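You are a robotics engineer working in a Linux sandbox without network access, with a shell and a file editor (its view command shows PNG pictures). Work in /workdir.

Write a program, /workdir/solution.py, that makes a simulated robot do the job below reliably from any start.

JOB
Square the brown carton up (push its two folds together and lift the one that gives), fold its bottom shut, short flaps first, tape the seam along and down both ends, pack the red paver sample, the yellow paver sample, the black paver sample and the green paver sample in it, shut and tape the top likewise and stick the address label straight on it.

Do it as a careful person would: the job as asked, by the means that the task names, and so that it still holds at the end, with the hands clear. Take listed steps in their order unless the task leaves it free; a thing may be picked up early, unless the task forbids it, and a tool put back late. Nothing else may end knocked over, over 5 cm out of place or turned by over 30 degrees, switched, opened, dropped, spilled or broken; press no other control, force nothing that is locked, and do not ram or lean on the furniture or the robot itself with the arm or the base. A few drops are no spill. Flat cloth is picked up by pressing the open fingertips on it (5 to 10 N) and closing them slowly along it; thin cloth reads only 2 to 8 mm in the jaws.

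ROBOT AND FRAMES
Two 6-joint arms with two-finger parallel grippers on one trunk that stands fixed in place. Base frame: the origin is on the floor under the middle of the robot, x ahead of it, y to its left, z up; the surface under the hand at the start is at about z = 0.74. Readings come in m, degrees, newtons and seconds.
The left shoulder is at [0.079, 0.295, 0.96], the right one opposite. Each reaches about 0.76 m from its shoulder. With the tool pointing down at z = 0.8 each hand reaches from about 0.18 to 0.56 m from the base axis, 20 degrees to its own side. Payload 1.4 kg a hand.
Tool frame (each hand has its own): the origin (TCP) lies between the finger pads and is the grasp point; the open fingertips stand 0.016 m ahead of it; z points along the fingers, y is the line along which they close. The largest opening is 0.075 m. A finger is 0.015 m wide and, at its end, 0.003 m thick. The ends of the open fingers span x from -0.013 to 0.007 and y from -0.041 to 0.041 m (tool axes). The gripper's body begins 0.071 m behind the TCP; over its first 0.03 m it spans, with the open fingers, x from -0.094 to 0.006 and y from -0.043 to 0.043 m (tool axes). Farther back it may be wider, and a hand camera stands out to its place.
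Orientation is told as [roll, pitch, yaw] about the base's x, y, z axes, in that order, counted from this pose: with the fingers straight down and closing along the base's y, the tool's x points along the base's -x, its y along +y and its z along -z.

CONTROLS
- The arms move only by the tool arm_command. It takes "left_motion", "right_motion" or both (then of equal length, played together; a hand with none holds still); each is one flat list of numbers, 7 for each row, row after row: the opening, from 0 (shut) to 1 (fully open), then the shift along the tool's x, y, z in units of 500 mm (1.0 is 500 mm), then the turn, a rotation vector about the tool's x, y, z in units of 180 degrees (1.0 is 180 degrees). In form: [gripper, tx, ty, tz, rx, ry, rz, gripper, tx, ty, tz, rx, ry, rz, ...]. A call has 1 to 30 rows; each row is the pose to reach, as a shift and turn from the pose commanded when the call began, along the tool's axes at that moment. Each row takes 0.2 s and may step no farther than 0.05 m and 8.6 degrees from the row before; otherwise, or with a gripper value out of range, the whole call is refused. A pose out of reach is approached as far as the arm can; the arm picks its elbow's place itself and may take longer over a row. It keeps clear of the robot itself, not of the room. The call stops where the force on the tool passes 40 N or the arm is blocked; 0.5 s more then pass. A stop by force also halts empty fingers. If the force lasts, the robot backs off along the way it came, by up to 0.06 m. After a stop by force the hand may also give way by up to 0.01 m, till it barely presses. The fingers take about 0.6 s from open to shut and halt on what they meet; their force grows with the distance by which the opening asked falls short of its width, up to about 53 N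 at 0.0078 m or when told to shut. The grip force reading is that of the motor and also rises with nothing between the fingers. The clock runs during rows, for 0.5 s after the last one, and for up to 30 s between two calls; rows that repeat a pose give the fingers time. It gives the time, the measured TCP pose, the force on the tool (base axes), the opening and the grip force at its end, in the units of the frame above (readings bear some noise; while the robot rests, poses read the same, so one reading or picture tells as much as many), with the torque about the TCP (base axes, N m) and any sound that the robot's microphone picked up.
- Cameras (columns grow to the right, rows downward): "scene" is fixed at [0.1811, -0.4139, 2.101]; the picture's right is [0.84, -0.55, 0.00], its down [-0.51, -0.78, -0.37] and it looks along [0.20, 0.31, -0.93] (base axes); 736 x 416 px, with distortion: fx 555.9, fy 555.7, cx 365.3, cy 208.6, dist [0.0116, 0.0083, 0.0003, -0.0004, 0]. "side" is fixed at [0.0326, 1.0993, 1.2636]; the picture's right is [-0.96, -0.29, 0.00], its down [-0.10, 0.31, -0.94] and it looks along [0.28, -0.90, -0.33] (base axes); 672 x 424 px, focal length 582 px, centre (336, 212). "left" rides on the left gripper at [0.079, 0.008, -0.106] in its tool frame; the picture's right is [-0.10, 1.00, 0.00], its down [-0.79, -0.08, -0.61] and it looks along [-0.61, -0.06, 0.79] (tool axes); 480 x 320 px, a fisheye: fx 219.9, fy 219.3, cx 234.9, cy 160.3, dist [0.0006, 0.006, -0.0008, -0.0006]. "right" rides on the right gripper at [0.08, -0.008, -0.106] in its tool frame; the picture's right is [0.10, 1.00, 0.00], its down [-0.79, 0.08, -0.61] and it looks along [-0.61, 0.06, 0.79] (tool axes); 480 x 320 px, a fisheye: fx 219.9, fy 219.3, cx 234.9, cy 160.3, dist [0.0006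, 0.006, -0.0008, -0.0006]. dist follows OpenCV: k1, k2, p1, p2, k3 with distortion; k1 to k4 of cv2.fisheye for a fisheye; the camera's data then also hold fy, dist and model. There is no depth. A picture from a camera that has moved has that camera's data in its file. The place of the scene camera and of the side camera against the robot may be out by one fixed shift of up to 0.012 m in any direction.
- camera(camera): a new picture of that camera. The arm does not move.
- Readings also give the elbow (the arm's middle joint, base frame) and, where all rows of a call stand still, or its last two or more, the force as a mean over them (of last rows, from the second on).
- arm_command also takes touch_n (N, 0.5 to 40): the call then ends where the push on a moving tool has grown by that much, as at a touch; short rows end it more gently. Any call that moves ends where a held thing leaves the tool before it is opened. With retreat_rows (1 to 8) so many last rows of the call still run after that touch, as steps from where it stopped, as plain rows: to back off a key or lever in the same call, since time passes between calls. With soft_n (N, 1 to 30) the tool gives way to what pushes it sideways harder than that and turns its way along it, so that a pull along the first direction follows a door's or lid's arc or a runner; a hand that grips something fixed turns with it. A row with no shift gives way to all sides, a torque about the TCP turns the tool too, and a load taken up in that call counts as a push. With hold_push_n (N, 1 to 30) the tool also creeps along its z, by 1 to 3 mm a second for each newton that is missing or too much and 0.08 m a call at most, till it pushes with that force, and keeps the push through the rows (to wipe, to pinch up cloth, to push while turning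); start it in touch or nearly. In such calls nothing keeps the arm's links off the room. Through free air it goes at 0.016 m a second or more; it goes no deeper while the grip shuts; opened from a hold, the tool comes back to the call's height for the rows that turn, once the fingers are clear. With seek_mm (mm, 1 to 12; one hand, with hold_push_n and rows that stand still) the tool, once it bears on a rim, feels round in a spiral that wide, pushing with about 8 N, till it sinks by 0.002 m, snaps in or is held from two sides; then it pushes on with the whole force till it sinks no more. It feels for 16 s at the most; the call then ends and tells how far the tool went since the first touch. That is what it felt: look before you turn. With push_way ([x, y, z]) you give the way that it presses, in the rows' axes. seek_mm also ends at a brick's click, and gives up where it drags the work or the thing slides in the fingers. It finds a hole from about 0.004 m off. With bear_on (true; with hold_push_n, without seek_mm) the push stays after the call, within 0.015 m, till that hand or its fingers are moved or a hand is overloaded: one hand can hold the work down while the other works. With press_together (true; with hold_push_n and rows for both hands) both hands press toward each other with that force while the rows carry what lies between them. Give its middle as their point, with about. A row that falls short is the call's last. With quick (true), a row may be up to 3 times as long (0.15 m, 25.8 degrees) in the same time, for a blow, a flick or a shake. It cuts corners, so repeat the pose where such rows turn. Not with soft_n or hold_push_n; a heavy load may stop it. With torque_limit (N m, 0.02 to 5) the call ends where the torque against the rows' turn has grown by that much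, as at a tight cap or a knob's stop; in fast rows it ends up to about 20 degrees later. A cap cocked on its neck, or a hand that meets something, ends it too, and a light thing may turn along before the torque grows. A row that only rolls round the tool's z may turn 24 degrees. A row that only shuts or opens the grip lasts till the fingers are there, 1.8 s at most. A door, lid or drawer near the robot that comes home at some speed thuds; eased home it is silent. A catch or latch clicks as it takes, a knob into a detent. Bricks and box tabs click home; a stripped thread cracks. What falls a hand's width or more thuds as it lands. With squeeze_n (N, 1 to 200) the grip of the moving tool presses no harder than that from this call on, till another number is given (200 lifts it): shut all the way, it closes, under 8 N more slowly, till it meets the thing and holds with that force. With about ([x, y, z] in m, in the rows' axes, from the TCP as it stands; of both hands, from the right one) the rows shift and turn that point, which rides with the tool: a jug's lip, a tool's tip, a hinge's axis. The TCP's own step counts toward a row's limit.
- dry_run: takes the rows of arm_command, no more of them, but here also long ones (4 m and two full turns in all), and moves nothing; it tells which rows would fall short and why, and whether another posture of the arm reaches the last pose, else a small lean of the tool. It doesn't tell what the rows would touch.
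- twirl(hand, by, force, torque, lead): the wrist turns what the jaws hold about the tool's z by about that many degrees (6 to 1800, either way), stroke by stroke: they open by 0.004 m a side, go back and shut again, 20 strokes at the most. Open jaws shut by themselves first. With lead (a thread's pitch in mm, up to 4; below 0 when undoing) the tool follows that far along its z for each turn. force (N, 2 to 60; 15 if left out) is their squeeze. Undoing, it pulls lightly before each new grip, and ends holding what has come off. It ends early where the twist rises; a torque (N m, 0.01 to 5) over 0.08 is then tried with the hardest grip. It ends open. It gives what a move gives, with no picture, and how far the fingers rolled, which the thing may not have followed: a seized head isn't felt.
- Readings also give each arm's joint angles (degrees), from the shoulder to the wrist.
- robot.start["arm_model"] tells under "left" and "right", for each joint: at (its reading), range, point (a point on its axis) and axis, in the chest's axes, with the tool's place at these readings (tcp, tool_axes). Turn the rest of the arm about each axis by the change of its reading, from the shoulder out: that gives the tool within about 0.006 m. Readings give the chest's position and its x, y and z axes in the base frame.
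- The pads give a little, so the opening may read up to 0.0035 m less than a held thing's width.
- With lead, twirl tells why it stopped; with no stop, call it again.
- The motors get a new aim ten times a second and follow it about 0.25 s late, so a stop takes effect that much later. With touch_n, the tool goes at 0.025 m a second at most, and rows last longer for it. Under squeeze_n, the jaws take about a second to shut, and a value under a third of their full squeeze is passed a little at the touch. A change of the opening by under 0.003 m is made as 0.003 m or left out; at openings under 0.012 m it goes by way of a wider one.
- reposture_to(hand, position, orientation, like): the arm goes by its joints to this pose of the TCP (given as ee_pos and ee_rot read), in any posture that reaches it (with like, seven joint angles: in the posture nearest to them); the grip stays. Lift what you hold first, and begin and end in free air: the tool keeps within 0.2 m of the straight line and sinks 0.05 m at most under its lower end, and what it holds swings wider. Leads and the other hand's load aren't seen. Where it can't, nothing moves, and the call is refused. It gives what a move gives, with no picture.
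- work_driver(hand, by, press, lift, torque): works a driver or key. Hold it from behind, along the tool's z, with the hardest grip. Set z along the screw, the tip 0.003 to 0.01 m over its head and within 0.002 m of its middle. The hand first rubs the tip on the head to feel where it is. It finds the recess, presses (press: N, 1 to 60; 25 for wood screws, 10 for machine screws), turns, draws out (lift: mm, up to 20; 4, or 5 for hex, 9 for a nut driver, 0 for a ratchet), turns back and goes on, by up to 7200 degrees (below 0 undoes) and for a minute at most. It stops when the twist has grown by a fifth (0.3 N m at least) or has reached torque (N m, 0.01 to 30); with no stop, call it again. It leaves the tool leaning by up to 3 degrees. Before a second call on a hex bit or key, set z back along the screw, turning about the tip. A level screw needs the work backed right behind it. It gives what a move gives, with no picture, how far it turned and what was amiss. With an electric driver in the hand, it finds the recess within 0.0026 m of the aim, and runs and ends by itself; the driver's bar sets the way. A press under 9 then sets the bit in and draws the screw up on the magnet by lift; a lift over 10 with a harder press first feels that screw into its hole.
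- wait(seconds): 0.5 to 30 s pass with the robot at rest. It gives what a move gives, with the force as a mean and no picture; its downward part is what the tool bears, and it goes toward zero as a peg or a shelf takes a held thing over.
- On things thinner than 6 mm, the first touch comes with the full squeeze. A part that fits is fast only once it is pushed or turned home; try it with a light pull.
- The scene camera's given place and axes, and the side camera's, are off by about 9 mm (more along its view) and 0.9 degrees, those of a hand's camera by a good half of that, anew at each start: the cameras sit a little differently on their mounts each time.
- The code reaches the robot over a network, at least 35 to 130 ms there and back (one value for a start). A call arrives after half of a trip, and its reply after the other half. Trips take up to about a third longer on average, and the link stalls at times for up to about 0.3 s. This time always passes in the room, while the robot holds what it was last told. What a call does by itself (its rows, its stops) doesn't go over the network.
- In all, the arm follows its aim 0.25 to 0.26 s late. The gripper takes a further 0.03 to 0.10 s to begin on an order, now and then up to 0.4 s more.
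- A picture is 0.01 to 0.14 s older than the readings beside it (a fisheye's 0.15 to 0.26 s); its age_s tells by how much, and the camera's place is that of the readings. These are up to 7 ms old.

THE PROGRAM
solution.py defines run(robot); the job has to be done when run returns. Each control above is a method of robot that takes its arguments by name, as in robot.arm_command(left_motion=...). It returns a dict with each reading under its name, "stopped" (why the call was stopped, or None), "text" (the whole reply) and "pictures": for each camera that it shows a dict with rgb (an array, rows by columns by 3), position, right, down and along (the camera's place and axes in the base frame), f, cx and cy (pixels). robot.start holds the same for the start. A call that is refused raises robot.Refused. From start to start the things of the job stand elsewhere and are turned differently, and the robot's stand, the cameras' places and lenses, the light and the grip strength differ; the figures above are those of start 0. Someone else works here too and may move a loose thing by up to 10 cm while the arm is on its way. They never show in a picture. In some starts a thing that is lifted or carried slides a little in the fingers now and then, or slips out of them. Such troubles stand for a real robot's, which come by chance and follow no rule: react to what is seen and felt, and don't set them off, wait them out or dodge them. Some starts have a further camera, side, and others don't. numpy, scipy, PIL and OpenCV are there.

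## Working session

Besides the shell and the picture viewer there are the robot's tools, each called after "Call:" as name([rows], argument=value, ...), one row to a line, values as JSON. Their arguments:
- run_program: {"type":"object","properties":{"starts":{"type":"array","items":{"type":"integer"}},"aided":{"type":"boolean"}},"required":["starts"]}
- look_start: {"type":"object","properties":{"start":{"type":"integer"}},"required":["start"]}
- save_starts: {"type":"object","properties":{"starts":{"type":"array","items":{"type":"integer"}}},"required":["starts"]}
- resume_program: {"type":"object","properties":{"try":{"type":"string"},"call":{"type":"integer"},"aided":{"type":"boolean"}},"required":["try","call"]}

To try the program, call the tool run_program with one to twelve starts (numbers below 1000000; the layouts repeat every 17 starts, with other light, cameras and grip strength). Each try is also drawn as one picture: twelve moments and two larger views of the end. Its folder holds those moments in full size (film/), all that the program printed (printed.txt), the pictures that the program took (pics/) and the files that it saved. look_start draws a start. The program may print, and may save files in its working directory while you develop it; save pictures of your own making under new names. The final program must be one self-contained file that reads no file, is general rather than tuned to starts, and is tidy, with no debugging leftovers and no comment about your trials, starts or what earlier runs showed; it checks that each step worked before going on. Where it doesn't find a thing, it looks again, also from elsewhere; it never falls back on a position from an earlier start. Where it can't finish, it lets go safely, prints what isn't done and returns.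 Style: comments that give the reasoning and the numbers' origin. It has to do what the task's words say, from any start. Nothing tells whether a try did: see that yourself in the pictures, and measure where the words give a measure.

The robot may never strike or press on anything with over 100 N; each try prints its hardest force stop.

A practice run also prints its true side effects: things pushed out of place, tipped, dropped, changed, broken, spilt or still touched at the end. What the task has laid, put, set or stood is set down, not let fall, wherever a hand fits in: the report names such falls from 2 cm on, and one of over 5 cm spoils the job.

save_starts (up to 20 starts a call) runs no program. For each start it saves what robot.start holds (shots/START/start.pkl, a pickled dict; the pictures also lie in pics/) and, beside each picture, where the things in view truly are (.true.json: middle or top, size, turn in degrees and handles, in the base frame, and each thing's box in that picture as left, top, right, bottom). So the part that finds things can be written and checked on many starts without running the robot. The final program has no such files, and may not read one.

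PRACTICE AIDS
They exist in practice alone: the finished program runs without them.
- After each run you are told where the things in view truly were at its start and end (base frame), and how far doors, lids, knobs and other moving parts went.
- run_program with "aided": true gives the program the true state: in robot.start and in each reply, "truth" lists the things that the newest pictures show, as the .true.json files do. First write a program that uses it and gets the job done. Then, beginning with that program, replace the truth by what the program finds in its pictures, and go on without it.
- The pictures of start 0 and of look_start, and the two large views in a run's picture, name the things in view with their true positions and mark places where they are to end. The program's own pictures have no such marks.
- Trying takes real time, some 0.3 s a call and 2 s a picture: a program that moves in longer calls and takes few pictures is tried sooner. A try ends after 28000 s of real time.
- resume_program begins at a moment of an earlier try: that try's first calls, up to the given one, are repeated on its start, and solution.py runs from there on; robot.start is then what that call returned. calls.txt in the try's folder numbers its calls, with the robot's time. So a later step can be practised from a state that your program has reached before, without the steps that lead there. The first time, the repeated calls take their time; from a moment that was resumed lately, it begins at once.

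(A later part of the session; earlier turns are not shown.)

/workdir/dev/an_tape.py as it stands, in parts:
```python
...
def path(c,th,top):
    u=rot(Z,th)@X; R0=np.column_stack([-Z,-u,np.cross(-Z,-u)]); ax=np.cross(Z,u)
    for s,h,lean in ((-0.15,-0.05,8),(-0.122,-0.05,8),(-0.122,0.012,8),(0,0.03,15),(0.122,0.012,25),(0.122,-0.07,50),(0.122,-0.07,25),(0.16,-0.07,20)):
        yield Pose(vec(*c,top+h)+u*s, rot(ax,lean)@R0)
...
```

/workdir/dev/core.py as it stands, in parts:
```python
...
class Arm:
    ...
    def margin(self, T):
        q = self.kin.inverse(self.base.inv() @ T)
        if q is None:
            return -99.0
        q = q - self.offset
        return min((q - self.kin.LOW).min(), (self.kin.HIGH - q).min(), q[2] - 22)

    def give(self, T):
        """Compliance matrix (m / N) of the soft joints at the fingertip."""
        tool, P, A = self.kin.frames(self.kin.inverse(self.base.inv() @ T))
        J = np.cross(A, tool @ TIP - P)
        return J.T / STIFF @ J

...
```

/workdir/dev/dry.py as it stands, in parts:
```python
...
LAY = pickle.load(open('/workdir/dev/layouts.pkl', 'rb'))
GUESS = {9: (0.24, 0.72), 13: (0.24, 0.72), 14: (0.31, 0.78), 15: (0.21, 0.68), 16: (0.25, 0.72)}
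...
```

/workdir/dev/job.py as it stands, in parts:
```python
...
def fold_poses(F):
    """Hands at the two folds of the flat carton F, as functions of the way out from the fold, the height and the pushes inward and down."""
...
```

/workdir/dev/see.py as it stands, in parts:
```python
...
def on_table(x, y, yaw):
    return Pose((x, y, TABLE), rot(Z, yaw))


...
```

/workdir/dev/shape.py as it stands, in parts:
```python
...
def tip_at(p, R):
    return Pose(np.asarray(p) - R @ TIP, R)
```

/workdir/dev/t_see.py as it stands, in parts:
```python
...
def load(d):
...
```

```bash
cd /workdir; for s in 85 101 86 89 92 98 99 87 88 90; do echo "== $s"; grep -E "pop:|see_tube" runs/082_start$s/log.txt | cut -c1-210 | head -14; done
```

```text
== 85
[108|207] pop:541 l e[-4  2 -8] F[ 2 -1 -2] w0.0  
[109|211] pop:541 r e[-4  1 -7] F[ 0  0 -2] w0.0  
[113|215] pop:553 l e[-9 19 -3] F[-2  9 14] w0.0 r e[-2 -7 -1] F[ 0 -4  3] w0.0  
[114|218] pop:555 l e[-4 11 -2] F[-8 21 16] w0.0 r e[-18  29 -10] F[  6 -17  -2] w0.0  
[115|224] pop:556 l e[-4 13 -2] F[-5  7  9] w0.0 r e[ 35 -60  34] F[  3 -13   6] w0.0  
[116|227] pop:557 l e[-4 13 -2] F[-4  7  9] w0.0 r e[-1  0  1] F[0 0 0] w0.0  
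[117|229] pop:558 l e[-3 13 -2] F[-4  6  9] w0.0 r e[-2  2 -7] F[ 2  0 -1] w0.0  
[119|229]   FIT see_tube:529 guess (0.436 -0.170 -77) got (0.433 -0.148 -77) [4.] share 0.99 true (0.454 -0.231 -78) ([0.438, -0.157, 0.742], -78.0, 0) wall 2.0 bw=178 lw=2 rw=2 lbf=0 fbf=0 rbf=-0 ltf=0 ftf=0 r
[119|229]   FIT see_tube:529 guess (0.436 -0.170 -77) got (0.433 -0.148 -77) [4.] share 0.99 true (0.454 -0.231 -78) ([0.438, -0.157, 0.742], -78.0, 0) wall 2.0 bw=178 lw=2 rw=2 lbf=0 fbf=0 rbf=-0 ltf=0 ftf=0 r
[119|229]   FIT see_tube:529 guess (0.436 -0.152 -77) got (0.435 -0.146 -77) [3.] share 0.99 true (0.454 -0.231 -78) ([0.438, -0.157, 0.742], -78.0, 0) wall 2.0 bw=178 lw=2 rw=2 lbf=0 fbf=0 rbf=-0 ltf=0 ftf=0 r
[131|258] pop:541 l e[-5  3 -7] F[ 2  0 -2] w0.0  
[133|262] pop:541 r e[ -4   1 -10] F[ 2  0 -1] w0.0  
[138|267] pop:553 l e[-11  18  -3] F[-3 11 15] w0.0 r e[-2 -7 -1] F[-1 -4  2] w0.0  
[139|270] pop:555 l e[-6 10 -1] F[-6 19 17] w0.0 r e[-18  28  -9] F[  5 -17   0] w0.0  
== 101
[117|226] pop:541 l e[-2  0 -7] F[ 1  0 -2] w0.0  
[118|229] pop:541 r e[ -6   1 -11] F[ 4 -3 -1] w0.0  
[122|233] pop:553 l e[-12  16   2] F[-6 12 21] w0.0 r e[-1 -6 -2] F[ 2 -4  2] w0.0  
[123|236] pop:555 l e[-10  13   4] F[-7 19 20] w0.0 r e[-18  27 -13] F[  8 -15  -2] w0.0  
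[124|242] pop:556 l e[-11  15   2] F[-6 11 15] w0.0 r e[ 51 -48  35] F[  6 -12   6] w0.0  
[125|244] pop:557 l e[-11  14   3] F[-5 11 15] w0.0 r e[3 0 2] F[-2  1 -2] w0.0  
[126|246] pop:558 l e[-11  14   3] F[-6 11 15] w0.0 r e[2 1 4] F[ 3 -1  2] w0.0  
[128|246]   FIT see_tube:529 guess (0.423 -0.213 -67) got (0.419 -0.190 -66) [0.] share 0.99 true (0.455 -0.262 -66) ([0.425, -0.193, 0.742], -66.0, 0) wall 2.0 bw=178 lw=2 rw=2 lbf=0 fbf=0 rbf=-0 Kbf=1 ltf=0 f
[128|246]   FIT see_tube:529 guess (0.423 -0.213 -67) got (0.419 -0.190 -66) [0.] share 0.99 true (0.455 -0.262 -66) ([0.425, -0.193, 0.742], -66.0, 0) wall 2.0 bw=178 lw=2 rw=2 lbf=0 fbf=0 rbf=-0 Kbf=1 ltf=0 f
[128|246]   FIT see_tube:529 guess (0.424 -0.192 -67) got (0.420 -0.189 -66) [-1.] share 0.99 true (0.455 -0.262 -66) ([0.425, -0.193, 0.742], -66.0, 0) wall 2.0 bw=178 lw=2 rw=2 lbf=0 fbf=0 rbf=-0 Kbf=1 ltf=0 
[131|251] pop:541 l e[-3  1 -9] F[ 1 -1 -2] w0.0  
[132|252] pop:541 r e[-2  0  0] F[-2  0  1] w0.0  
[136|256] pop:553 l e[-11  17   2] F[-6 11 23] w0.0 r e[ 0 -5 -2] F[ 4 -4  3] w0.0  
[137|259] pop:555 l e[-10  15   3] F[-12  22  23] w0.0 r e[-21  27 -10] F[  9 -15  -1] w0.0  
== 86
[116|201] pop:541 l e[ 0  1 -5] F[ 1  0 -2] w0.0  
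[117|204] pop:541 r e[-5  1 -9] F[ 4 -2 -1] w0.0  
[121|208] pop:553 l e[-9 18  0] F[-4 12 18] w0.0 r e[ 1 -8  1] F[ 4 -5  3] w0.0  
[122|211] pop:555 l e[-7 16  2] F[-8 20 19] w0.0 r e[-17  28 -10] F[ 10 -14  -1] w0.0  
[123|217] pop:556 l e[-8 18  1] F[-4  9 13] w0.0 r e[ 50 -50  37] F[  5 -10   5] w0.0  
[124|220] pop:557 l e[-8 17  2] F[-3 10 12] w0.1 r e[1 0 2] F[-3  1  0] w0.0  
[125|222] pop:558 l e[-8 17  2] F[-3  9 12] w0.1 r e[-1  0 -3] F[ 2 -1  1] w0.0  
[127|222]   FIT see_tube:529 guess (0.446 -0.177 -71) got (0.444 -0.153 -70) [4.] share 0.99 true (0.473 -0.228 -71) ([0.447, -0.157, 0.742], -71.0, 0) wall 2.0 bw=178 lw=2 rw=2 lbf=0 fbf=0 rbf=0 ltf=0 ftf=0 rt
[127|222]   FIT see_tube:529 guess (0.446 -0.177 -71) got (0.444 -0.153 -70) [4.] share 0.99 true (0.473 -0.228 -71) ([0.447, -0.157, 0.742], -71.0, 0) wall 2.0 bw=178 lw=2 rw=2 lbf=0 fbf=0 rbf=0 ltf=0 ftf=0 rt
[127|222]   FIT see_tube:529 guess (0.448 -0.156 -71) got (0.445 -0.154 -70) [4.] share 0.99 true (0.473 -0.228 -71) ([0.447, -0.157, 0.742], -71.0, 0) wall 2.0 bw=178 lw=2 rw=2 lbf=0 fbf=0 rbf=0 ltf=0 ftf=0 rt
[139|241] pop:541 l e[-1  0 -5] F[ 1  0 -1] w0.0  
[140|245] pop:541 r e[-1  1 -8] F[ 4  0 -1] w0.0  
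[144|249] pop:553 l e[-10  16   1] F[-4 10 19] w0.0 r e[ 0 -5  1] F[-2 -3  3] w0.0  
[145|252] pop:555 l e[-8 14  3] F[-8 22 19] w0.0 r e[-18  27 -10] F[  9 -16   1] w0.0  
== 89
[87|164] pop:541 l e[-4  2 -6] F[ 3  0 -2] w0.0  
[88|167] pop:541 r e[-3  0 -7] F[ 4 -1 -1] w0.0  
[92|171] pop:553 l e[-7 16 -3] F[-5 10 16] w0.0 r e[ 0 -5  0] F[ 1 -4  1] w0.0  
[93|174] pop:555 l e[-3 10 -2] F[-8 20 16] w0.0 r e[-22  26  -8] F[  7 -16   0] w0.0  
[94|181] pop:556 l e[-2 11 -2] F[-2  5  7] w0.0 r e[-1 -1  5] F[-2 -1  1] w0.0  
[95|184] pop:557 l e[-2 11 -2] F[-2  5  7] w0.0 r e[-1  1  2] F[-5  0 -1] w0.0  
[96|186] pop:558 l e[-2 11 -2] F[-3  4  6] w0.0 r e[-1  0 -7] F[ 2  0 -1] w0.0  
[98|186]   FIT see_tube:529 guess (0.452 -0.071 -72) got (0.451 -0.055 -72) [28.] share 0.99 true (0.470 -0.127 -73) ([0.45, -0.062, 0.742], -73.0, 0) wall 26.3 bw=154 lw=26 rw=26 lbf=0 fbf=0 rbf=-0 Kbf=0 ltf=0
[98|186]   FIT see_tube:529 guess (0.452 -0.071 -72) got (0.451 -0.055 -72) [28.] share 0.99 true (0.470 -0.127 -73) ([0.45, -0.062, 0.742], -73.0, 0) wall 26.3 bw=154 lw=26 rw=26 lbf=0 fbf=0 rbf=-0 Kbf=0 ltf=0
[98|186]   FIT see_tube:529 guess (0.456 -0.056 -72) got (0.451 -0.054 -72) [28.] share 0.99 true (0.470 -0.127 -73) ([0.45, -0.062, 0.742], -73.0, 0) wall 26.3 bw=154 lw=26 rw=26 lbf=0 fbf=0 rbf=-0 Kbf=0 ltf=0
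[106|208]   FIT see_tube:529 guess (0.451 -0.054 -72) got (0.446 -0.024 -71) [83.] share 0.99 true None ([0.444, -0.03, 0.742], -71.0, 0) wall 81.9 bw=98 lw=82 lbf=-0 Kbf=0 fbf=0 ltf=1 Ktf=0
[106|208]   FIT see_tube:529 guess (0.451 -0.054 -72) got (0.447 -0.024 -71) [82.] share 0.99 true None ([0.444, -0.03, 0.742], -71.0, 0) wall 81.9 bw=98 lw=82 lbf=-0 Kbf=0 fbf=0 ltf=1 Ktf=0
[106|208]   FIT see_tube:529 guess (0.440 -0.012 -67) got (0.446 -0.023 -71) [82.] share 0.99 true None ([0.444, -0.03, 0.742], -71.0, 0) wall 81.9 bw=98 lw=82 lbf=-0 Kbf=0 fbf=0 ltf=1 Ktf=0
== 92
[105|193] pop:541 l e[-4  2 -8] F[ 3 -1 -1] w0.0  
[106|196] pop:541 r e[-5  3 -6] F[-2  1 -1] w0.0  
[110|200] pop:553 l e[-2 15  1] F[ 0  8 13] w0.0 r e[ 2 -5  2] F[ 1 -4  3] w0.0  
[111|203] pop:555 l e[-2 12  2] F[-2 21 16] w0.0 r e[-12  25  -5] F[  4 -18   1] w0.0  
[112|209] pop:556 l e[-2 15  2] F[-1  6 10] w0.0 r e[1 0 5] F[ 0 -2  1] w0.0  
[113|212] pop:557 l e[-2 14  2] F[0 7 9] w0.0 r e[1 0 2] F[-2  2  0] w0.0  
[114|214] pop:558 l e[-2 14  2] F[-2  6  8] w0.0 r e[-1  0 -2] F[1 0 0] w0.0  
[116|214]   FIT see_tube:529 guess (0.459 -0.131 -81) got (0.459 -0.116 -82) [29.] share 0.99 true (0.467 -0.176 -82) ([0.458, -0.111, 0.742], -83.0, 0) wall 28.0 bw=152 lw=28 rw=28 lbf=0 fbf=0 rbf=-0 ltf=0 ftf
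[116|214]   FIT see_tube:529 guess (0.459 -0.131 -81) got (0.459 -0.116 -82) [29.] share 0.99 true (0.467 -0.176 -82) ([0.458, -0.111, 0.742], -83.0, 0) wall 28.0 bw=152 lw=28 rw=28 lbf=0 fbf=0 rbf=-0 ltf=0 ftf
[116|214]   FIT see_tube:529 guess (0.464 -0.120 -81) got (0.459 -0.116 -82) [29.] share 0.99 true (0.467 -0.176 -82) ([0.458, -0.111, 0.742], -83.0, 0) wall 28.0 bw=152 lw=28 rw=28 lbf=0 fbf=0 rbf=-0 ltf=0 ftf
[124|236]   FIT see_tube:529 guess (0.459 -0.116 -82) got (0.464 -0.083 -82) [82.] share 1.00 true None ([0.461, -0.079, 0.742], -82.0, 0) wall 82.0 bw=98 lw=82 lbf=0 Kbf=0 fbf=0 ltf=1 Ktf=-0
[124|236]   FIT see_tube:529 guess (0.459 -0.116 -82) got (0.464 -0.083 -82) [82.] share 1.00 true None ([0.461, -0.079, 0.742], -82.0, 0) wall 82.0 bw=98 lw=82 lbf=0 Kbf=0 fbf=0 ltf=1 Ktf=-0
[124|236]   FIT see_tube:529 guess (0.456 -0.068 -77) got (0.464 -0.083 -82) [82.] share 1.00 true None ([0.461, -0.079, 0.742], -82.0, 0) wall 82.0 bw=98 lw=82 lbf=0 Kbf=0 fbf=0 ltf=1 Ktf=-0
== 98
[115|205] pop:541 l e[-1  1 -6] F[ 0 -1 -2] w0.0  
[116|207] pop:541 r e[-4 -2 -7] F[ 1  0 -2] w0.0  
[120|211] pop:553 l e[-3 14 -2] F[-3 10 16] w0.0 r e[ 0 -4 -1] F[ 0 -4  1] w0.0  
[121|214] pop:555 l e[-3 11  0] F[-6 23 16] w0.0 r e[-19  26  -7] F[  9 -18   0] w0.0  
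[122|221] pop:556 l e[-3 14  0] F[-3  8  9] w0.0 r e[3 1 5] F[2 0 2] w0.0  
[123|223] pop:557 l e[-3 13  0] F[-3  6  8] w0.0 r e[-1 -1  1] F[0 0 0] w0.0  
[124|226] pop:558 l e[-3 13  0] F[-4  6  7] w0.0 r e[-1  2 -6] F[ 1  0 -1] w0.0  
[126|226]   FIT see_tube:529 guess (0.420 -0.091 -77) got (0.420 -0.075 -78) [28.] share 0.99 true (0.438 -0.137 -79) ([0.425, -0.071, 0.742], -79.0, 0) wall 26.4 bw=154 lw=26 rw=26 lbf=0 fbf=0 rbf=0 ltf=0 ftf=
[126|226]   FIT see_tube:529 guess (0.420 -0.091 -77) got (0.420 -0.075 -78) [28.] share 0.99 true (0.438 -0.137 -79) ([0.425, -0.071, 0.742], -79.0, 0) wall 26.4 bw=154 lw=26 rw=26 lbf=0 fbf=0 rbf=0 ltf=0 ftf=
[126|226]   FIT see_tube:529 guess (0.424 -0.072 -77) got (0.420 -0.074 -78) [28.] share 0.99 true (0.438 -0.137 -79) ([0.425, -0.071, 0.742], -79.0, 0) wall 26.4 bw=154 lw=26 rw=26 lbf=0 fbf=0 rbf=0 ltf=0 ftf=
[134|247]   FIT see_tube:529 guess (0.420 -0.074 -78) got (0.422 -0.045 -78) [84.] share 0.99 true None ([0.424, -0.036, 0.742], -78.0, 0) wall 81.6 bw=98 lw=82 lbf=0 Kbf=0 fbf=0 ltf=1 Ktf=0
[134|247]   FIT see_tube:529 guess (0.420 -0.074 -78) got (0.422 -0.045 -78) [84.] share 0.99 true None ([0.424, -0.036, 0.742], -78.0, 0) wall 81.6 bw=98 lw=82 lbf=0 Kbf=0 fbf=0 ltf=1 Ktf=0
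[134|247]   FIT see_tube:529 guess (0.420 -0.028 -78) got (0.421 -0.045 -78) [84.] share 0.99 true None ([0.424, -0.036, 0.742], -78.0, 0) wall 81.6 bw=98 lw=82 lbf=0 Kbf=0 fbf=0 ltf=1 Ktf=0
== 99
[170|321] pop:541 l e[ 2 -3  9] F[-5  4  1] w0.0  
[171|324] pop:541 r e[-4  0 -9] F[ 4 -3 -1] w0.0  
[175|328] pop:553 l e[-6 18 -1] F[-1  9 15] w0.0 r e[-2 -4 -1] F[ 0 -4  4] w0.0  
[176|331] pop:555 l e[-7 14  0] F[-6 23 16] w0.0 r e[-15  33 -11] F[  7 -16  -1] w0.0  
[177|337] pop:556 l e[-6 17  0] F[-4  8 10] w0.0 r e[ 6  0 10] F[-4  0  2] w0.0  
[178|340] pop:557 l e[-6 17  0] F[-4  7  8] w0.1 r e[1 2 2] F[-5  2  0] w0.0  
[179|342] pop:558 l e[-6 16  0] F[-3  6  8] w0.1 r e[ 0  1 -4] F[-1  1  0] w0.0  
[181|342]   FIT see_tube:529 guess (0.470 -0.203 -80) got (0.472 -0.179 -81) [26.] share 0.99 true (0.484 -0.245 -81) ([0.473, -0.178, 0.742], -81.0, 0) wall 23.6 bw=156 lw=24 rw=24 lbf=0 fbf=0 rbf=0 ltf=0 ftf=
[181|342]   FIT see_tube:529 guess (0.470 -0.203 -80) got (0.472 -0.179 -81) [26.] share 0.99 true (0.484 -0.245 -81) ([0.473, -0.178, 0.742], -81.0, 0) wall 23.6 bw=156 lw=24 rw=24 lbf=0 fbf=0 rbf=0 ltf=0 ftf=
[181|342]   FIT see_tube:529 guess (0.468 -0.184 -80) got (0.472 -0.178 -81) [26.] share 0.99 true (0.484 -0.245 -81) ([0.473, -0.178, 0.742], -81.0, 0) wall 23.6 bw=156 lw=24 rw=24 lbf=0 fbf=0 rbf=0 ltf=0 ftf=
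[195|374]   FIT see_tube:529 guess (0.472 -0.178 -81) got (0.482 -0.146 -82) [83.] share 0.99 true (0.483 -0.151 -81) None wall 81.1 bw=99 lw=81 rw=81 lbf=0 Kbf=0 fbf=0 ltf=0 Ktf=0
[195|374]   FIT see_tube:529 guess (0.472 -0.178 -81) got (0.482 -0.145 -82) [82.] share 0.99 true (0.483 -0.151 -81) None wall 81.1 bw=99 lw=81 rw=81 lbf=0 Kbf=0 fbf=0 ltf=0 Ktf=0
[195|374]   FIT see_tube:529 guess (0.488 -0.140 -81) got (0.482 -0.146 -82) [82.] share 0.99 true (0.483 -0.151 -81) None wall 81.1 bw=99 lw=81 rw=81 lbf=0 Kbf=0 fbf=0 ltf=0 Ktf=0
== 87
[118|221] pop:541 l e[-3  3 -9] F[ 3 -1 -1] w0.0  
[119|224] pop:541 r e[-1  1 -8] F[ 1  1 -1] w0.0  
[123|228] pop:553 l e[-5 17  0] F[-2  9 16] w0.0 r e[ 0 -7  1] F[ 3 -5  3] w0.0  
[124|231] pop:555 l e[-6 13  1] F[-5 21 16] w0.0 r e[-17  29 -10] F[  6 -15   0] w0.0  
[125|238] pop:556 l e[-5 16  1] F[-3  9 10] w0.0 r e[-2  1  3] F[-3 -1  1] w0.0  
[126|240] pop:557 l e[-5 16  1] F[-1  6 10] w0.0 r e[1 0 2] F[ 0 -1  0] w0.0  
[127|242] pop:558 l e[-5 16  1] F[0 8 9] w0.0 r e[ 0  2 -7] F[ 2  0 -1] w0.0  
[129|242]   FIT see_tube:529 guess (0.467 -0.143 -77) got (0.466 -0.125 -78) [28.] share 0.99 true (0.479 -0.196 -78) ([0.465, -0.129, 0.742], -78.0, 0) wall 26.2 bw=154 lw=26 rw=26 lbf=0 fbf=0 rbf=-0 ltf=0 ftf
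[129|242]   FIT see_tube:529 guess (0.467 -0.143 -77) got (0.466 -0.125 -78) [28.] share 0.99 true (0.479 -0.196 -78) ([0.465, -0.129, 0.742], -78.0, 0) wall 26.2 bw=154 lw=26 rw=26 lbf=0 fbf=0 rbf=-0 ltf=0 ftf
[129|242]   FIT see_tube:529 guess (0.468 -0.124 -77) got (0.467 -0.125 -79) [28.] share 0.99 true (0.479 -0.196 -78) ([0.465, -0.129, 0.742], -78.0, 0) wall 26.2 bw=154 lw=26 rw=26 lbf=0 fbf=0 rbf=-0 ltf=0 ftf
[137|265]   FIT see_tube:529 guess (0.467 -0.125 -79) got (0.472 -0.096 -75) [83.] share 1.00 true (0.471 -0.108 -74) None wall 81.9 bw=98 lw=82 rw=82 lbf=0 Kbf=0 fbf=0 ltf=1 Ktf=0
[137|265]   FIT see_tube:529 guess (0.467 -0.125 -79) got (0.473 -0.097 -75) [83.] share 1.00 true (0.471 -0.108 -74) None wall 81.9 bw=98 lw=82 rw=82 lbf=0 Kbf=0 fbf=0 ltf=1 Ktf=0
[137|265]   FIT see_tube:529 guess (0.528 -0.016 -104) got (0.473 -0.097 -75) [83.] share 1.00 true (0.471 -0.108 -74) None wall 81.9 bw=98 lw=82 rw=82 lbf=0 Kbf=0 fbf=0 ltf=1 Ktf=0
== 88
[143|273] pop:541 l e[-3  1 -5] F[-1  0 -1] w0.0  
[144|275] pop:541 r e[ -1   1 -10] F[ 5 -1 -2] w0.0  
[148|279] pop:553 l e[-12  18  -2] F[-6 12 20] w0.0 r e[-2 -4 -1] F[ 0 -3  2] w0.0  
[149|282] pop:555 l e[-3  8 -1] F[-10  19  15] w0.0 r e[-17  21  -8] F[  9 -15   0] w0.0  
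[150|288] pop:556 l e[-4 10 -1] F[-4  7  8] w0.0 r e[10 -1  2] F[ 1 -2  1] w0.0  
[151|291] pop:557 l e[-4 10 -1] F[-4  7 10] w0.0 r e[ 2 -1  1] F[ 2 -2  1] w0.0  
[152|293] pop:558 l e[-3  9 -1] F[-4  6 10] w0.0 r e[ 1  1 -3] F[-1  0 -1] w0.0  
[154|293]   FIT see_tube:529 guess (0.425 -0.164 -67) got (0.422 -0.150 -67) [29.] share 0.99 true (0.449 -0.212 -67) ([0.423, -0.151, 0.742], -67.0, 0) wall 26.9 bw=153 lw=27 rw=27 lbf=-0 fbf=0 rbf=0 Kbf=0 ltf
[154|293]   FIT see_tube:529 guess (0.425 -0.164 -67) got (0.422 -0.150 -67) [29.] share 0.99 true (0.449 -0.212 -67) ([0.423, -0.151, 0.742], -67.0, 0) wall 26.9 bw=153 lw=27 rw=27 lbf=-0 fbf=0 rbf=0 Kbf=0 ltf
[154|293]   FIT see_tube:529 guess (0.428 -0.152 -67) got (0.422 -0.148 -67) [29.] share 0.99 true (0.449 -0.212 -67) ([0.423, -0.151, 0.742], -67.0, 0) wall 26.9 bw=153 lw=27 rw=27 lbf=-0 fbf=0 rbf=0 Kbf=0 ltf
[162|315]   FIT see_tube:529 guess (0.422 -0.148 -67) got (0.426 -0.118 -69) [83.] share 0.99 true (0.426 -0.126 -68) None wall 81.8 bw=98 lw=82 rw=82 lbf=-0 Kbf=0 fbf=0 ltf=1 Ktf=0
[162|315]   FIT see_tube:529 guess (0.422 -0.148 -67) got (0.426 -0.119 -68) [84.] share 0.99 true (0.426 -0.126 -68) None wall 81.8 bw=98 lw=82 rw=82 lbf=-0 Kbf=0 fbf=0 ltf=1 Ktf=0
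[162|315]   FIT see_tube:529 guess (0.420 -0.104 -67) got (0.425 -0.117 -69) [83.] share 0.99 true (0.426 -0.126 -68) None wall 81.8 bw=98 lw=82 rw=82 lbf=-0 Kbf=0 fbf=0 ltf=1 Ktf=0
== 90
[103|179] pop:541 l e[4 0 6] F[1 0 2] w0.0  
[104|182] pop:541 r e[-4  0 -8] F[ 4  0 -1] w0.0  
[108|186] pop:553 l e[-3 16 -1] F[-2  8 14] w0.0 r e[-1 -4  1] F[-2 -3  3] w0.0  
[109|189] pop:555 l e[-1  8  1] F[-7 22 15] w0.0 r e[-16  28  -7] F[  3 -18   0] w0.0  
[110|195] pop:556 l e[ 0 11  0] F[-2  5  8] w0.0 r e[1 0 6] F[ 1 -1  2] w0.0  
[111|198] pop:557 l e[ 0 11  0] F[-2  6  7] w0.0 r e[1 0 3] F[0 0 1] w0.0  
[112|200] pop:558 l e[ 0 11  0] F[-1  5  6] w0.0 r e[-1  1 -5] F[ 5 -2  0] w0.0  
[114|200]   FIT see_tube:529 guess (0.467 -0.105 -82) got (0.467 -0.091 -82) [30.] share 0.99 true (0.479 -0.160 -83) ([0.47, -0.094, 0.742], -83.0, 0) wall 27.3 bw=153 lw=27 rw=27 lbf=0 fbf=0 rbf=0 ltf=0 ftf=0
[114|200]   FIT see_tube:529 guess (0.467 -0.105 -82) got (0.467 -0.091 -82) [30.] share 0.99 true (0.479 -0.160 -83) ([0.47, -0.094, 0.742], -83.0, 0) wall 27.3 bw=153 lw=27 rw=27 lbf=0 fbf=0 rbf=0 ltf=0 ftf=0
[114|200]   FIT see_tube:529 guess (0.472 -0.088 -82) got (0.467 -0.090 -82) [29.] share 0.99 true (0.479 -0.160 -83) ([0.47, -0.094, 0.742], -83.0, 0) wall 27.3 bw=153 lw=27 rw=27 lbf=0 fbf=0 rbf=0 ltf=0 ftf=0
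[122|222]   FIT see_tube:529 guess (0.467 -0.090 -82) got (0.471 -0.060 -84) [84.] share 1.00 true None None wall 81.7 bw=98 lw=82 lbf=0 Kbf=0 fbf=0 ltf=1 Ktf=-0
[122|222]   FIT see_tube:529 guess (0.467 -0.090 -82) got (0.472 -0.060 -84) [84.] share 1.00 true None None wall 81.7 bw=98 lw=82 lbf=0 Kbf=0 fbf=0 ltf=1 Ktf=-0
[122|222]   FIT see_tube:529 guess (0.468 -0.044 -82) got (0.471 -0.060 -84) [84.] share 0.99 true None None wall 81.7 bw=98 lw=82 lbf=0 Kbf=0 fbf=0 ltf=1 Ktf=-0
```

```bash
cd /workdir; cat dev/d_pop2.py
```

```text
import sys, pickle; sys.path.insert(0, '/workdir/dev')
from job import *
j = pickle.load(open('/workdir/runs/082_start85/ck_crash.pkl', 'rb'))[1]
L, R = j.rig.arms
for f in ((0.45, -0.16, -78), (0.40, -0.16, -78), (0.36, -0.16, -78), (0.40, -0.16, -60), (0.40, -0.16, -90), (0.40, -0.10, -78)):
    F = on_table(*f); print(f)
    left, right = fold_poses(F)
    print('  L give', np.linalg.norm(L.give(left(0)) @ F.R[:, 0]) * 1000, 'R', np.linalg.norm(R.give(right(0)) @ F.R[:, 0]) * 1000)
    for lean in (0, 10, 25):
      print('   lean', lean, end=': ')
      for dip in (35, 45, 55, 68, 80, 90):
        T = F @ tip_at((0.265, 0, 0.003), rot(Y, lean) @ aim(90, dip))
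        if R.margin(T) > 0: print(dip, '%.1f(%d)' % (np.linalg.norm(R.give(T) @ F.R[:, 0]) * 1000, R.margin(T)), end='  ')
      print()
T, P, A = R.kin.frames(R.joints_for(right(0)))
J = np.cross(A, T @ TIP - P); print(J @ F.R[:, 0], np.linalg.norm(J, axis=1))
```

```bash
cd /workdir/dev; python - <<'E'
import pickle,sys
sys.path.insert(0,'.')
import dry
from dry import *
for lay in range(17):
    T,lim=LAY[lay]
    c=[t for t in T if t['name']=='brown carton'][0]; l=[t for t in T if t['name']=='address label'][0]
    print(lay, np.round(lim or GUESS[lay],2), 'carton',np.round(c['centre'][:2],3),c['yaw'],'label',np.round(l['centre'][:2],2))
E
```

```text
0 [0.28 0.76] carton [ 0.521 -0.101] -109.0 label [0.58 0.12]
1 [0.27 0.76] carton [ 0.46  -0.175] -90.0 label [0.58 0.07]
2 [0.27 0.72] carton [ 0.395 -0.164] -66.0 label [0.58 0.22]
3 [0.17 0.65] carton [ 0.377 -0.113] -6.0 label [0.53 0.14]
4 [0.22 0.71] carton [ 0.415 -0.075] -67.0 label [0.58 0.16]
5 [0.17 0.66] carton [ 0.495 -0.102] -78.0 label [0.48 0.23]
6 [0.31 0.78] carton [ 0.504 -0.159] -110.0 label [0.69 0.14]
7 [0.22 0.68] carton [ 0.341 -0.108] -78.0 label [0.55 0.18]
8 [0.3  0.79] carton [ 0.51  -0.075] -90.0 label [0.63 0.17]
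9 [0.24 0.72] carton [ 0.41  -0.025] -90.0 label [0.53 0.22]
10 [0.18 0.66] carton [ 0.345 -0.13 ] -76.0 label [0.53 0.09]
11 [0.27 0.71] carton [ 0.489 -0.1  ] -66.0 label [0.6  0.17]
12 [0.32 0.8 ] carton [ 0.51  -0.075] -90.0 label [0.63 0.17]
13 [0.24 0.72] carton [ 0.4   -0.084] -106.0 label [0.6  0.13]
14 [0.31 0.78] carton [ 0.51  -0.175] -90.0 label [0.63 0.07]
15 [0.21 0.68] carton [ 0.391 -0.217] -10.0 label [0.56 0.02]
16 [0.25 0.72] carton [ 0.488 -0.191] -121.0 label [0.56 0.05]
```

```bash
cd /workdir; grep -h -o -E "[^.]*blocked[^\n]{0,200}" runs/0[78]*/trace.txt | cut -c1-260 | sed -E 's/row [0-9]+/row N/' | sort | uniq -c | sort -rn | head -12
```

```text
      3 0]]; stops so far: 2; stopped in row N (left hand): the arm was blocked (ha
      3 0]]; stops so far: 1; stopped in row N (left hand): the arm was blocked; the comma
      2 0]]; stops so far: 7; stopped in row N (right hand): the arm was blocked; the comma
      2 0]]; stops so far: 6; stopped in row N (right hand): the arm was blocked; the comma
      2 0]]; stops so far: 5; stopped in row N (right hand): the arm was blocked; the comma
      2 0]]; stops so far: 4; stopped in row N (right hand): the arm was blocked; the comma
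      2 0]]; stops so far: 3; stopped in row N (right hand): the arm was blocked; the comma
      2 0]]; stops so far: 2; stopped in row N (right hand): the arm was blocked; the comma
      2 0]]; stops so far: 1; stopped in row N (right hand): the arm was blocked; the comma
      1 0]]; stops so far: 4; stopped in row N (left hand): the arm was blocked (ha
      1 0]]; stops so far: 4, the hardest at 40 N; stopped in row N (right hand): the arm was blocked (ha
      1 0]]; stops so far: 3; stopped in row N (left hand): the arm was blocked; the comma
```

```bash
cd /workdir; for s in 85 86 87 88 89 90 92 95 98 99 100 101; do echo "== $s $(grep -c 'slide_carton' runs/082_start$s/log.txt)"; done; python dev/show.py 082_start92 "STEP 2" 16; python dev/show.py 082_start98 "STEP 2" 18
```

```text
== 85 48
== 86 32
== 87 10
== 88 32
== 89 5
== 90 5
== 92 14
== 95 48
== 98 9
== 99 28
== 100 48
== 101 24
/workdir/runs/082_start92
[75|133] === STEP 2 square the carton up
[76|133] SEE carton True (0.340 -0.113 -78) None share 1.00
[77|142] slide_carton:511 l e[-2 -1 0] F[1 -1 0]
[78|147] slide_carton:511 r e[2 1 0] F[-1 0 1]
[81|147] SEE carton True (0.340 -0.112 -78) err[-1, -4]), 0, 'tilt', 0) share 0.99
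[82|149] slide_carton:516 l e[0 0 0] F[2 -2 0] r e[0 0 0] F[3 1 0] STOP stopped in row 8 (left hand): the force on the tool passed its limit at 40 N (the readings
[83|151] slide_carton:521 l e[-7 4 -7] F[-1 -1 -2] r e[0 -1 -5] F[3 2 -1]
[84|151] SEE carton True (0.334 -0.109 -77) err[-1, -5]), 0, 'tilt', 0) share 1.00
[85|155] slide_carton:511 l e[-4 6 -3] F[-2 0 1]
[87|157] slide_carton:511 r e[-3 -1 -8] F[1 -1 -2]
[91|158] SEE carton True (0.334 -0.109 -77) err[-1, -5]), 0, 'tilt', 0) share 1.00
[92|162] slide_carton:516 l e[19 -7 15] F[-1 1 2] r e[15 13 7] F[-3 -3 4]
[93|164] slide_carton:520 l e[-2 -1 -4] F[-2 -1 -1] r e[3 1 3] F[0 0 1]
[94|165] slide_carton:521 l e[-4 0 -8] F[-2 0 -1] r e[-1 0 -3] F[3 1 -1]
[95|165] SEE carton True (0.383 -0.124 -78) err[-1, -5]), 0, 'tilt', 0) share 1.00
[96|174] slide_carton:511 l e[0 -2 6] F[-3 3 2]
/workdir/runs/082_start98
[93|163] === STEP 2 square the carton up
[94|163] SEE carton True (0.395 -0.089 -106) err[-5, -5]), 1, 'tilt', 0) share 0.99
[95|173] slide_carton:511 l e[-3 2 -1] F[-4 0 1]
[96|178] slide_carton:511 r e[1 3 0] F[-2 0 0]
[99|178] SEE carton True (0.394 -0.090 -105) err[-6, -6]), 2, 'tilt', 0) share 0.99
[100|181] slide_carton:516 l e[0 0 0] F[0 -1 1] r e[0 0 0] F[3 5 2] STOP stopped in row 8 (left hand): the force on the tool passed its limit at 40 N (the readings
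[101|183] slide_carton:521 l e[-4 1 -9] F[0 0 0] r e[-4 -3 -3] F[1 1 0]
[102|183] SEE carton True (0.395 -0.083 -106) err[-5, -6]), 0, 'tilt', 0) share 0.99
[103|187] slide_carton:511 l e[-7 2 -11] F[2 0 -1]
[105|189] slide_carton:511 r e[-4 -4 -5] F[-1 0 -2]
[109|190] SEE carton True (0.395 -0.083 -105) err[-5, -6]), 1, 'tilt', 0) share 0.99
[111|198] slide_carton:516 l e[-4 -8 -2] F[1 1 -2] r e[5 27 -1] F[-6 -2 2]
[112|199] slide_carton:520 l e[-4 -1 -6] F[0 0 -4] r e[3 2 3] F[-7 -2 1]
[113|201] slide_carton:521 l e[-3 0 -6] F[0 0 -2] r e[-5 1 -8] F[5 1 -1]
[114|201] SEE carton True (0.420 -0.092 -77) err[-4, -5]), 0, 'tilt', 0) share 0.99
[115|205] pop:541 l e[-1 1 -6] F[0 -1 -2]
[116|207] pop:541 r e[-4 -2 -7] F[1 0 -2]
[119|207] SEE carton True (0.420 -0.091 -77) err[-4, -4]), 0, 'tilt', 0) share 0.99
```

```bash
cd /workdir/dev; cat > d_pop3.py <<'E'
import sys, pickle; sys.path.insert(0, '/workdir/dev')
from job import *
j = pickle.load(open('/workdir/runs/082_start85/ck_crash.pkl', 'rb'))[1]
L, R = j.rig.arms
for yaw in (-70, -80, -90, -100):
  print('yaw', yaw)
  for y in (-0.2,-0.15,-0.1,-0.05):
    print('  y', y, end=' | ')
    for x in (0.33,0.38,0.43,0.48):
        F = on_table(x,y,yaw)
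        for dip in (68,76):
            T = F @ tip_at((0.265, 0, 0.003), aim(90, dip))
            print('%.1f(%2d)' % (np.linalg.norm(R.give(T) @ F.R[:, 0]) * 1000, R.margin(T)) if R.margin(T)>-90 else '   --  ', end=' ')
        print('L%3d'%L.margin(fold_poses(F)[0](0)),end=' | ')
    print()
E
python d_pop3.py
```

```text
yaw -70
  y -0.2 | 8.4(62) 8.0(63) L 43 | 8.2(67) 7.9(56) L 48 | 8.2(60) 7.8(48) L 52 | 8.2(41) 7.8(23) L 55 | 
  y -0.15 | 7.8(55) 7.4(63) L 41 | 7.7(69) 7.4(60) L 51 | 7.8(64) 7.4(52) L 57 | 7.9(49) 7.6(33) L 60 | 
  y -0.1 | 7.0(51) 6.7(59) L 33 | 7.1(64) 6.8(63) L 44 | 7.3(68) 7.0(55) L 56 | 7.6(54) 7.3(38) L 61 | 
  y -0.05 | 6.2(48) 6.0(57) L 27 | 6.5(62) 6.3(64) L 39 | 6.8(70) 6.6(56) L 51 | 7.2(56) 7.1(41) L 58 | 
yaw -80
  y -0.2 | 7.9(51) 7.5(58) L 56 | 7.7(63) 7.3(63) L 60 | 7.6(68) 7.3(56) L 61 | 7.7(60) 7.4(47) L 52 | 
  y -0.15 | 7.1(44) 6.8(52) L 49 | 7.0(56) 6.7(65) L 60 | 7.0(70) 6.8(60) L 59 | 7.2(65) 7.0(52) L 57 | 
  y -0.1 | 6.2(39) 5.9(48) L 42 | 6.3(52) 6.0(61) L 54 | 6.5(65) 6.3(63) L 56 | 6.8(69) 6.6(54) L 55 | 
  y -0.05 | 5.3(37) 5.2(45) L 37 | 5.6(49) 5.5(59) L 50 | 5.9(63) 5.9(64) L 54 | 6.4(70) 6.3(56) L 53 | 
yaw -90
  y -0.2 | 7.3(40) 6.9(48) L 59 | 7.0(51) 6.7(59) L 57 | 6.8(63) 6.6(64) L 53 | 6.9(70) 6.7(57) L 30 | 
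  y -0.15 | 6.4(33) 6.1(41) L 57 | 6.2(44) 5.9(53) L 55 | 6.2(56) 6.0(66) L 54 | 6.4(70) 6.2(60) L 42 | 
  y -0.1 | 5.3(28) 5.1(36) L 54 | 5.3(40) 5.2(49) L 53 | 5.5(52) 5.5(62) L 52 | 5.9(66) 5.8(63) L 50 | 
  y -0.05 | 4.4(25) 4.4(34) L 49 | 4.7(37) 4.7(46) L 51 | 5.1(50) 5.1(60) L 50 | 5.6(64) 5.6(64) L 50 | 
yaw -100
  y -0.2 | 6.7(30) 6.3(38) L 54 | 6.2(39) 5.9(48) L 52 | 6.0(50) 5.8(59) L 28 | 6.0(62) 5.9(65) L-99 | 
  y -0.15 | 5.5(22) 5.3(30) L 52 | 5.2(33) 5.1(41) L 51 | 5.3(44) 5.2(53) L 41 | 5.5(56) 5.5(67) L  0 | 
  y -0.1 | 4.4(17) 4.3(25) L 50 | 4.5(28) 4.5(37) L 50 | 4.8(40) 4.8(49) L 49 | 5.2(53) 5.2(63) L 21 | 
  y -0.05 | 4.1(14) 4.1(23) L 49 | 4.4(26) 4.4(35) L 49 | 4.8(38) 4.8(47) L 49 | 5.2(51) 5.2(61) L 29 | 
```

```bash
cd /workdir; for d in runs/07[0-7]_* runs/06*; do f=$d/log.txt; [ -f $f ] || continue; a=$(grep "FIT see_tube" $f | tail -1 | grep -o "got ([^)]*) \[[^]]*\]"); b=$(grep -m1 -E "FIT (see_box|look)" $f | grep -o -E "guess.*share [0-9.]*"); [ -n "$a" ] && echo "$(basename $d) $a -> $b"; done | awk '{print}' | sort -k5 -n | head -24 | cut -c1-150
```

```text
075_start58 got (0.472 -0.083 -84) [82.] -> guess (0.409 -0.126 -52) got (0.413 -0.122 -53) [-5. 73.] share 0.97
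077_start74 got (0.474 -0.101 -84) [84.] -> guess (0.424 -0.151 -55) got (0.428 -0.149 -54) [-4. 69.] share 0.96
075_start56 got (0.470 -0.051 -82) [84.] -> guess (0.409 -0.126 -52) got (0.413 -0.120 -52) [-5. 72.] share 0.97
075_start57 got (0.471 -0.165 -81) [85.] -> guess (0.439 -0.116 -52) got (0.447 -0.109 -51) [-4. 69.] share 0.97
077_start70 got (0.453 -0.127 -81) [82.] -> guess (0.409 -0.151 -55) got (0.413 -0.146 -55) [-4. 72.] share 0.98
077_start76 got (0.475 -0.065 -81) [84.] -> guess (0.419 -0.151 -55) got (0.427 -0.146 -56) [-7. 69.] share 0.98
075_start51 got (0.461 -0.141 -79) [83.] -> guess (0.409 -0.126 -52) got (0.416 -0.119 -52) [-4. 70.] share 0.98
075_start62 got (0.480 -0.085 -79) [83.] -> guess (0.409 -0.126 -52) got (0.415 -0.118 -52) [-5. 68.] share 0.98
077_start73 got (0.450 -0.061 -79) [83.] -> guess (0.409 -0.151 -55) got (0.413 -0.148 -55) [-6. 71.] share 0.98
077_start82 got (0.433 -0.166 -75) [82.] -> guess (0.429 -0.151 -55) got (0.439 -0.147 -54) [-5. 69.] share 0.98
075_start64 got (0.437 -0.057 -73) [83.] -> guess (0.409 -0.126 -52) got (0.413 -0.119 -53) [-6. 73.] share 0.96
077_start78 got (0.441 -0.174 -73) [82.] -> guess (0.409 -0.151 -55) got (0.416 -0.145 -55) [-5. 68.] share 0.97
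075_start52 got (0.439 -0.143 -72) [4.] -> 
075_start67 got (0.424 -0.189 -72) [4.] -> 
077_start69 got (0.448 -0.092 -71) [87.] -> guess (0.409 -0.151 -55) got (0.416 -0.143 -52) [-6. 70.] share 0.98
077_start84 got (0.435 -0.173 -71) [83.] -> guess (0.409 -0.151 -55) got (0.415 -0.146 -54) [-5. 71.] share 0.97
075_start60 got (0.453 -0.058 -70) [84.] -> guess (0.409 -0.126 -52) got (0.413 -0.123 -52) [-6. 71.] share 0.98
073_start66 got (0.396 -0.162 -60) [5.] -> 
073_start64 got (0.438 -0.049 15) [76.] -> guess (0.409 -0.126 -52) got (0.415 -0.117 -53) [-4. 72.] share 0.97
074_start60 got (0.412 -0.081 20) [64.] -> 
```

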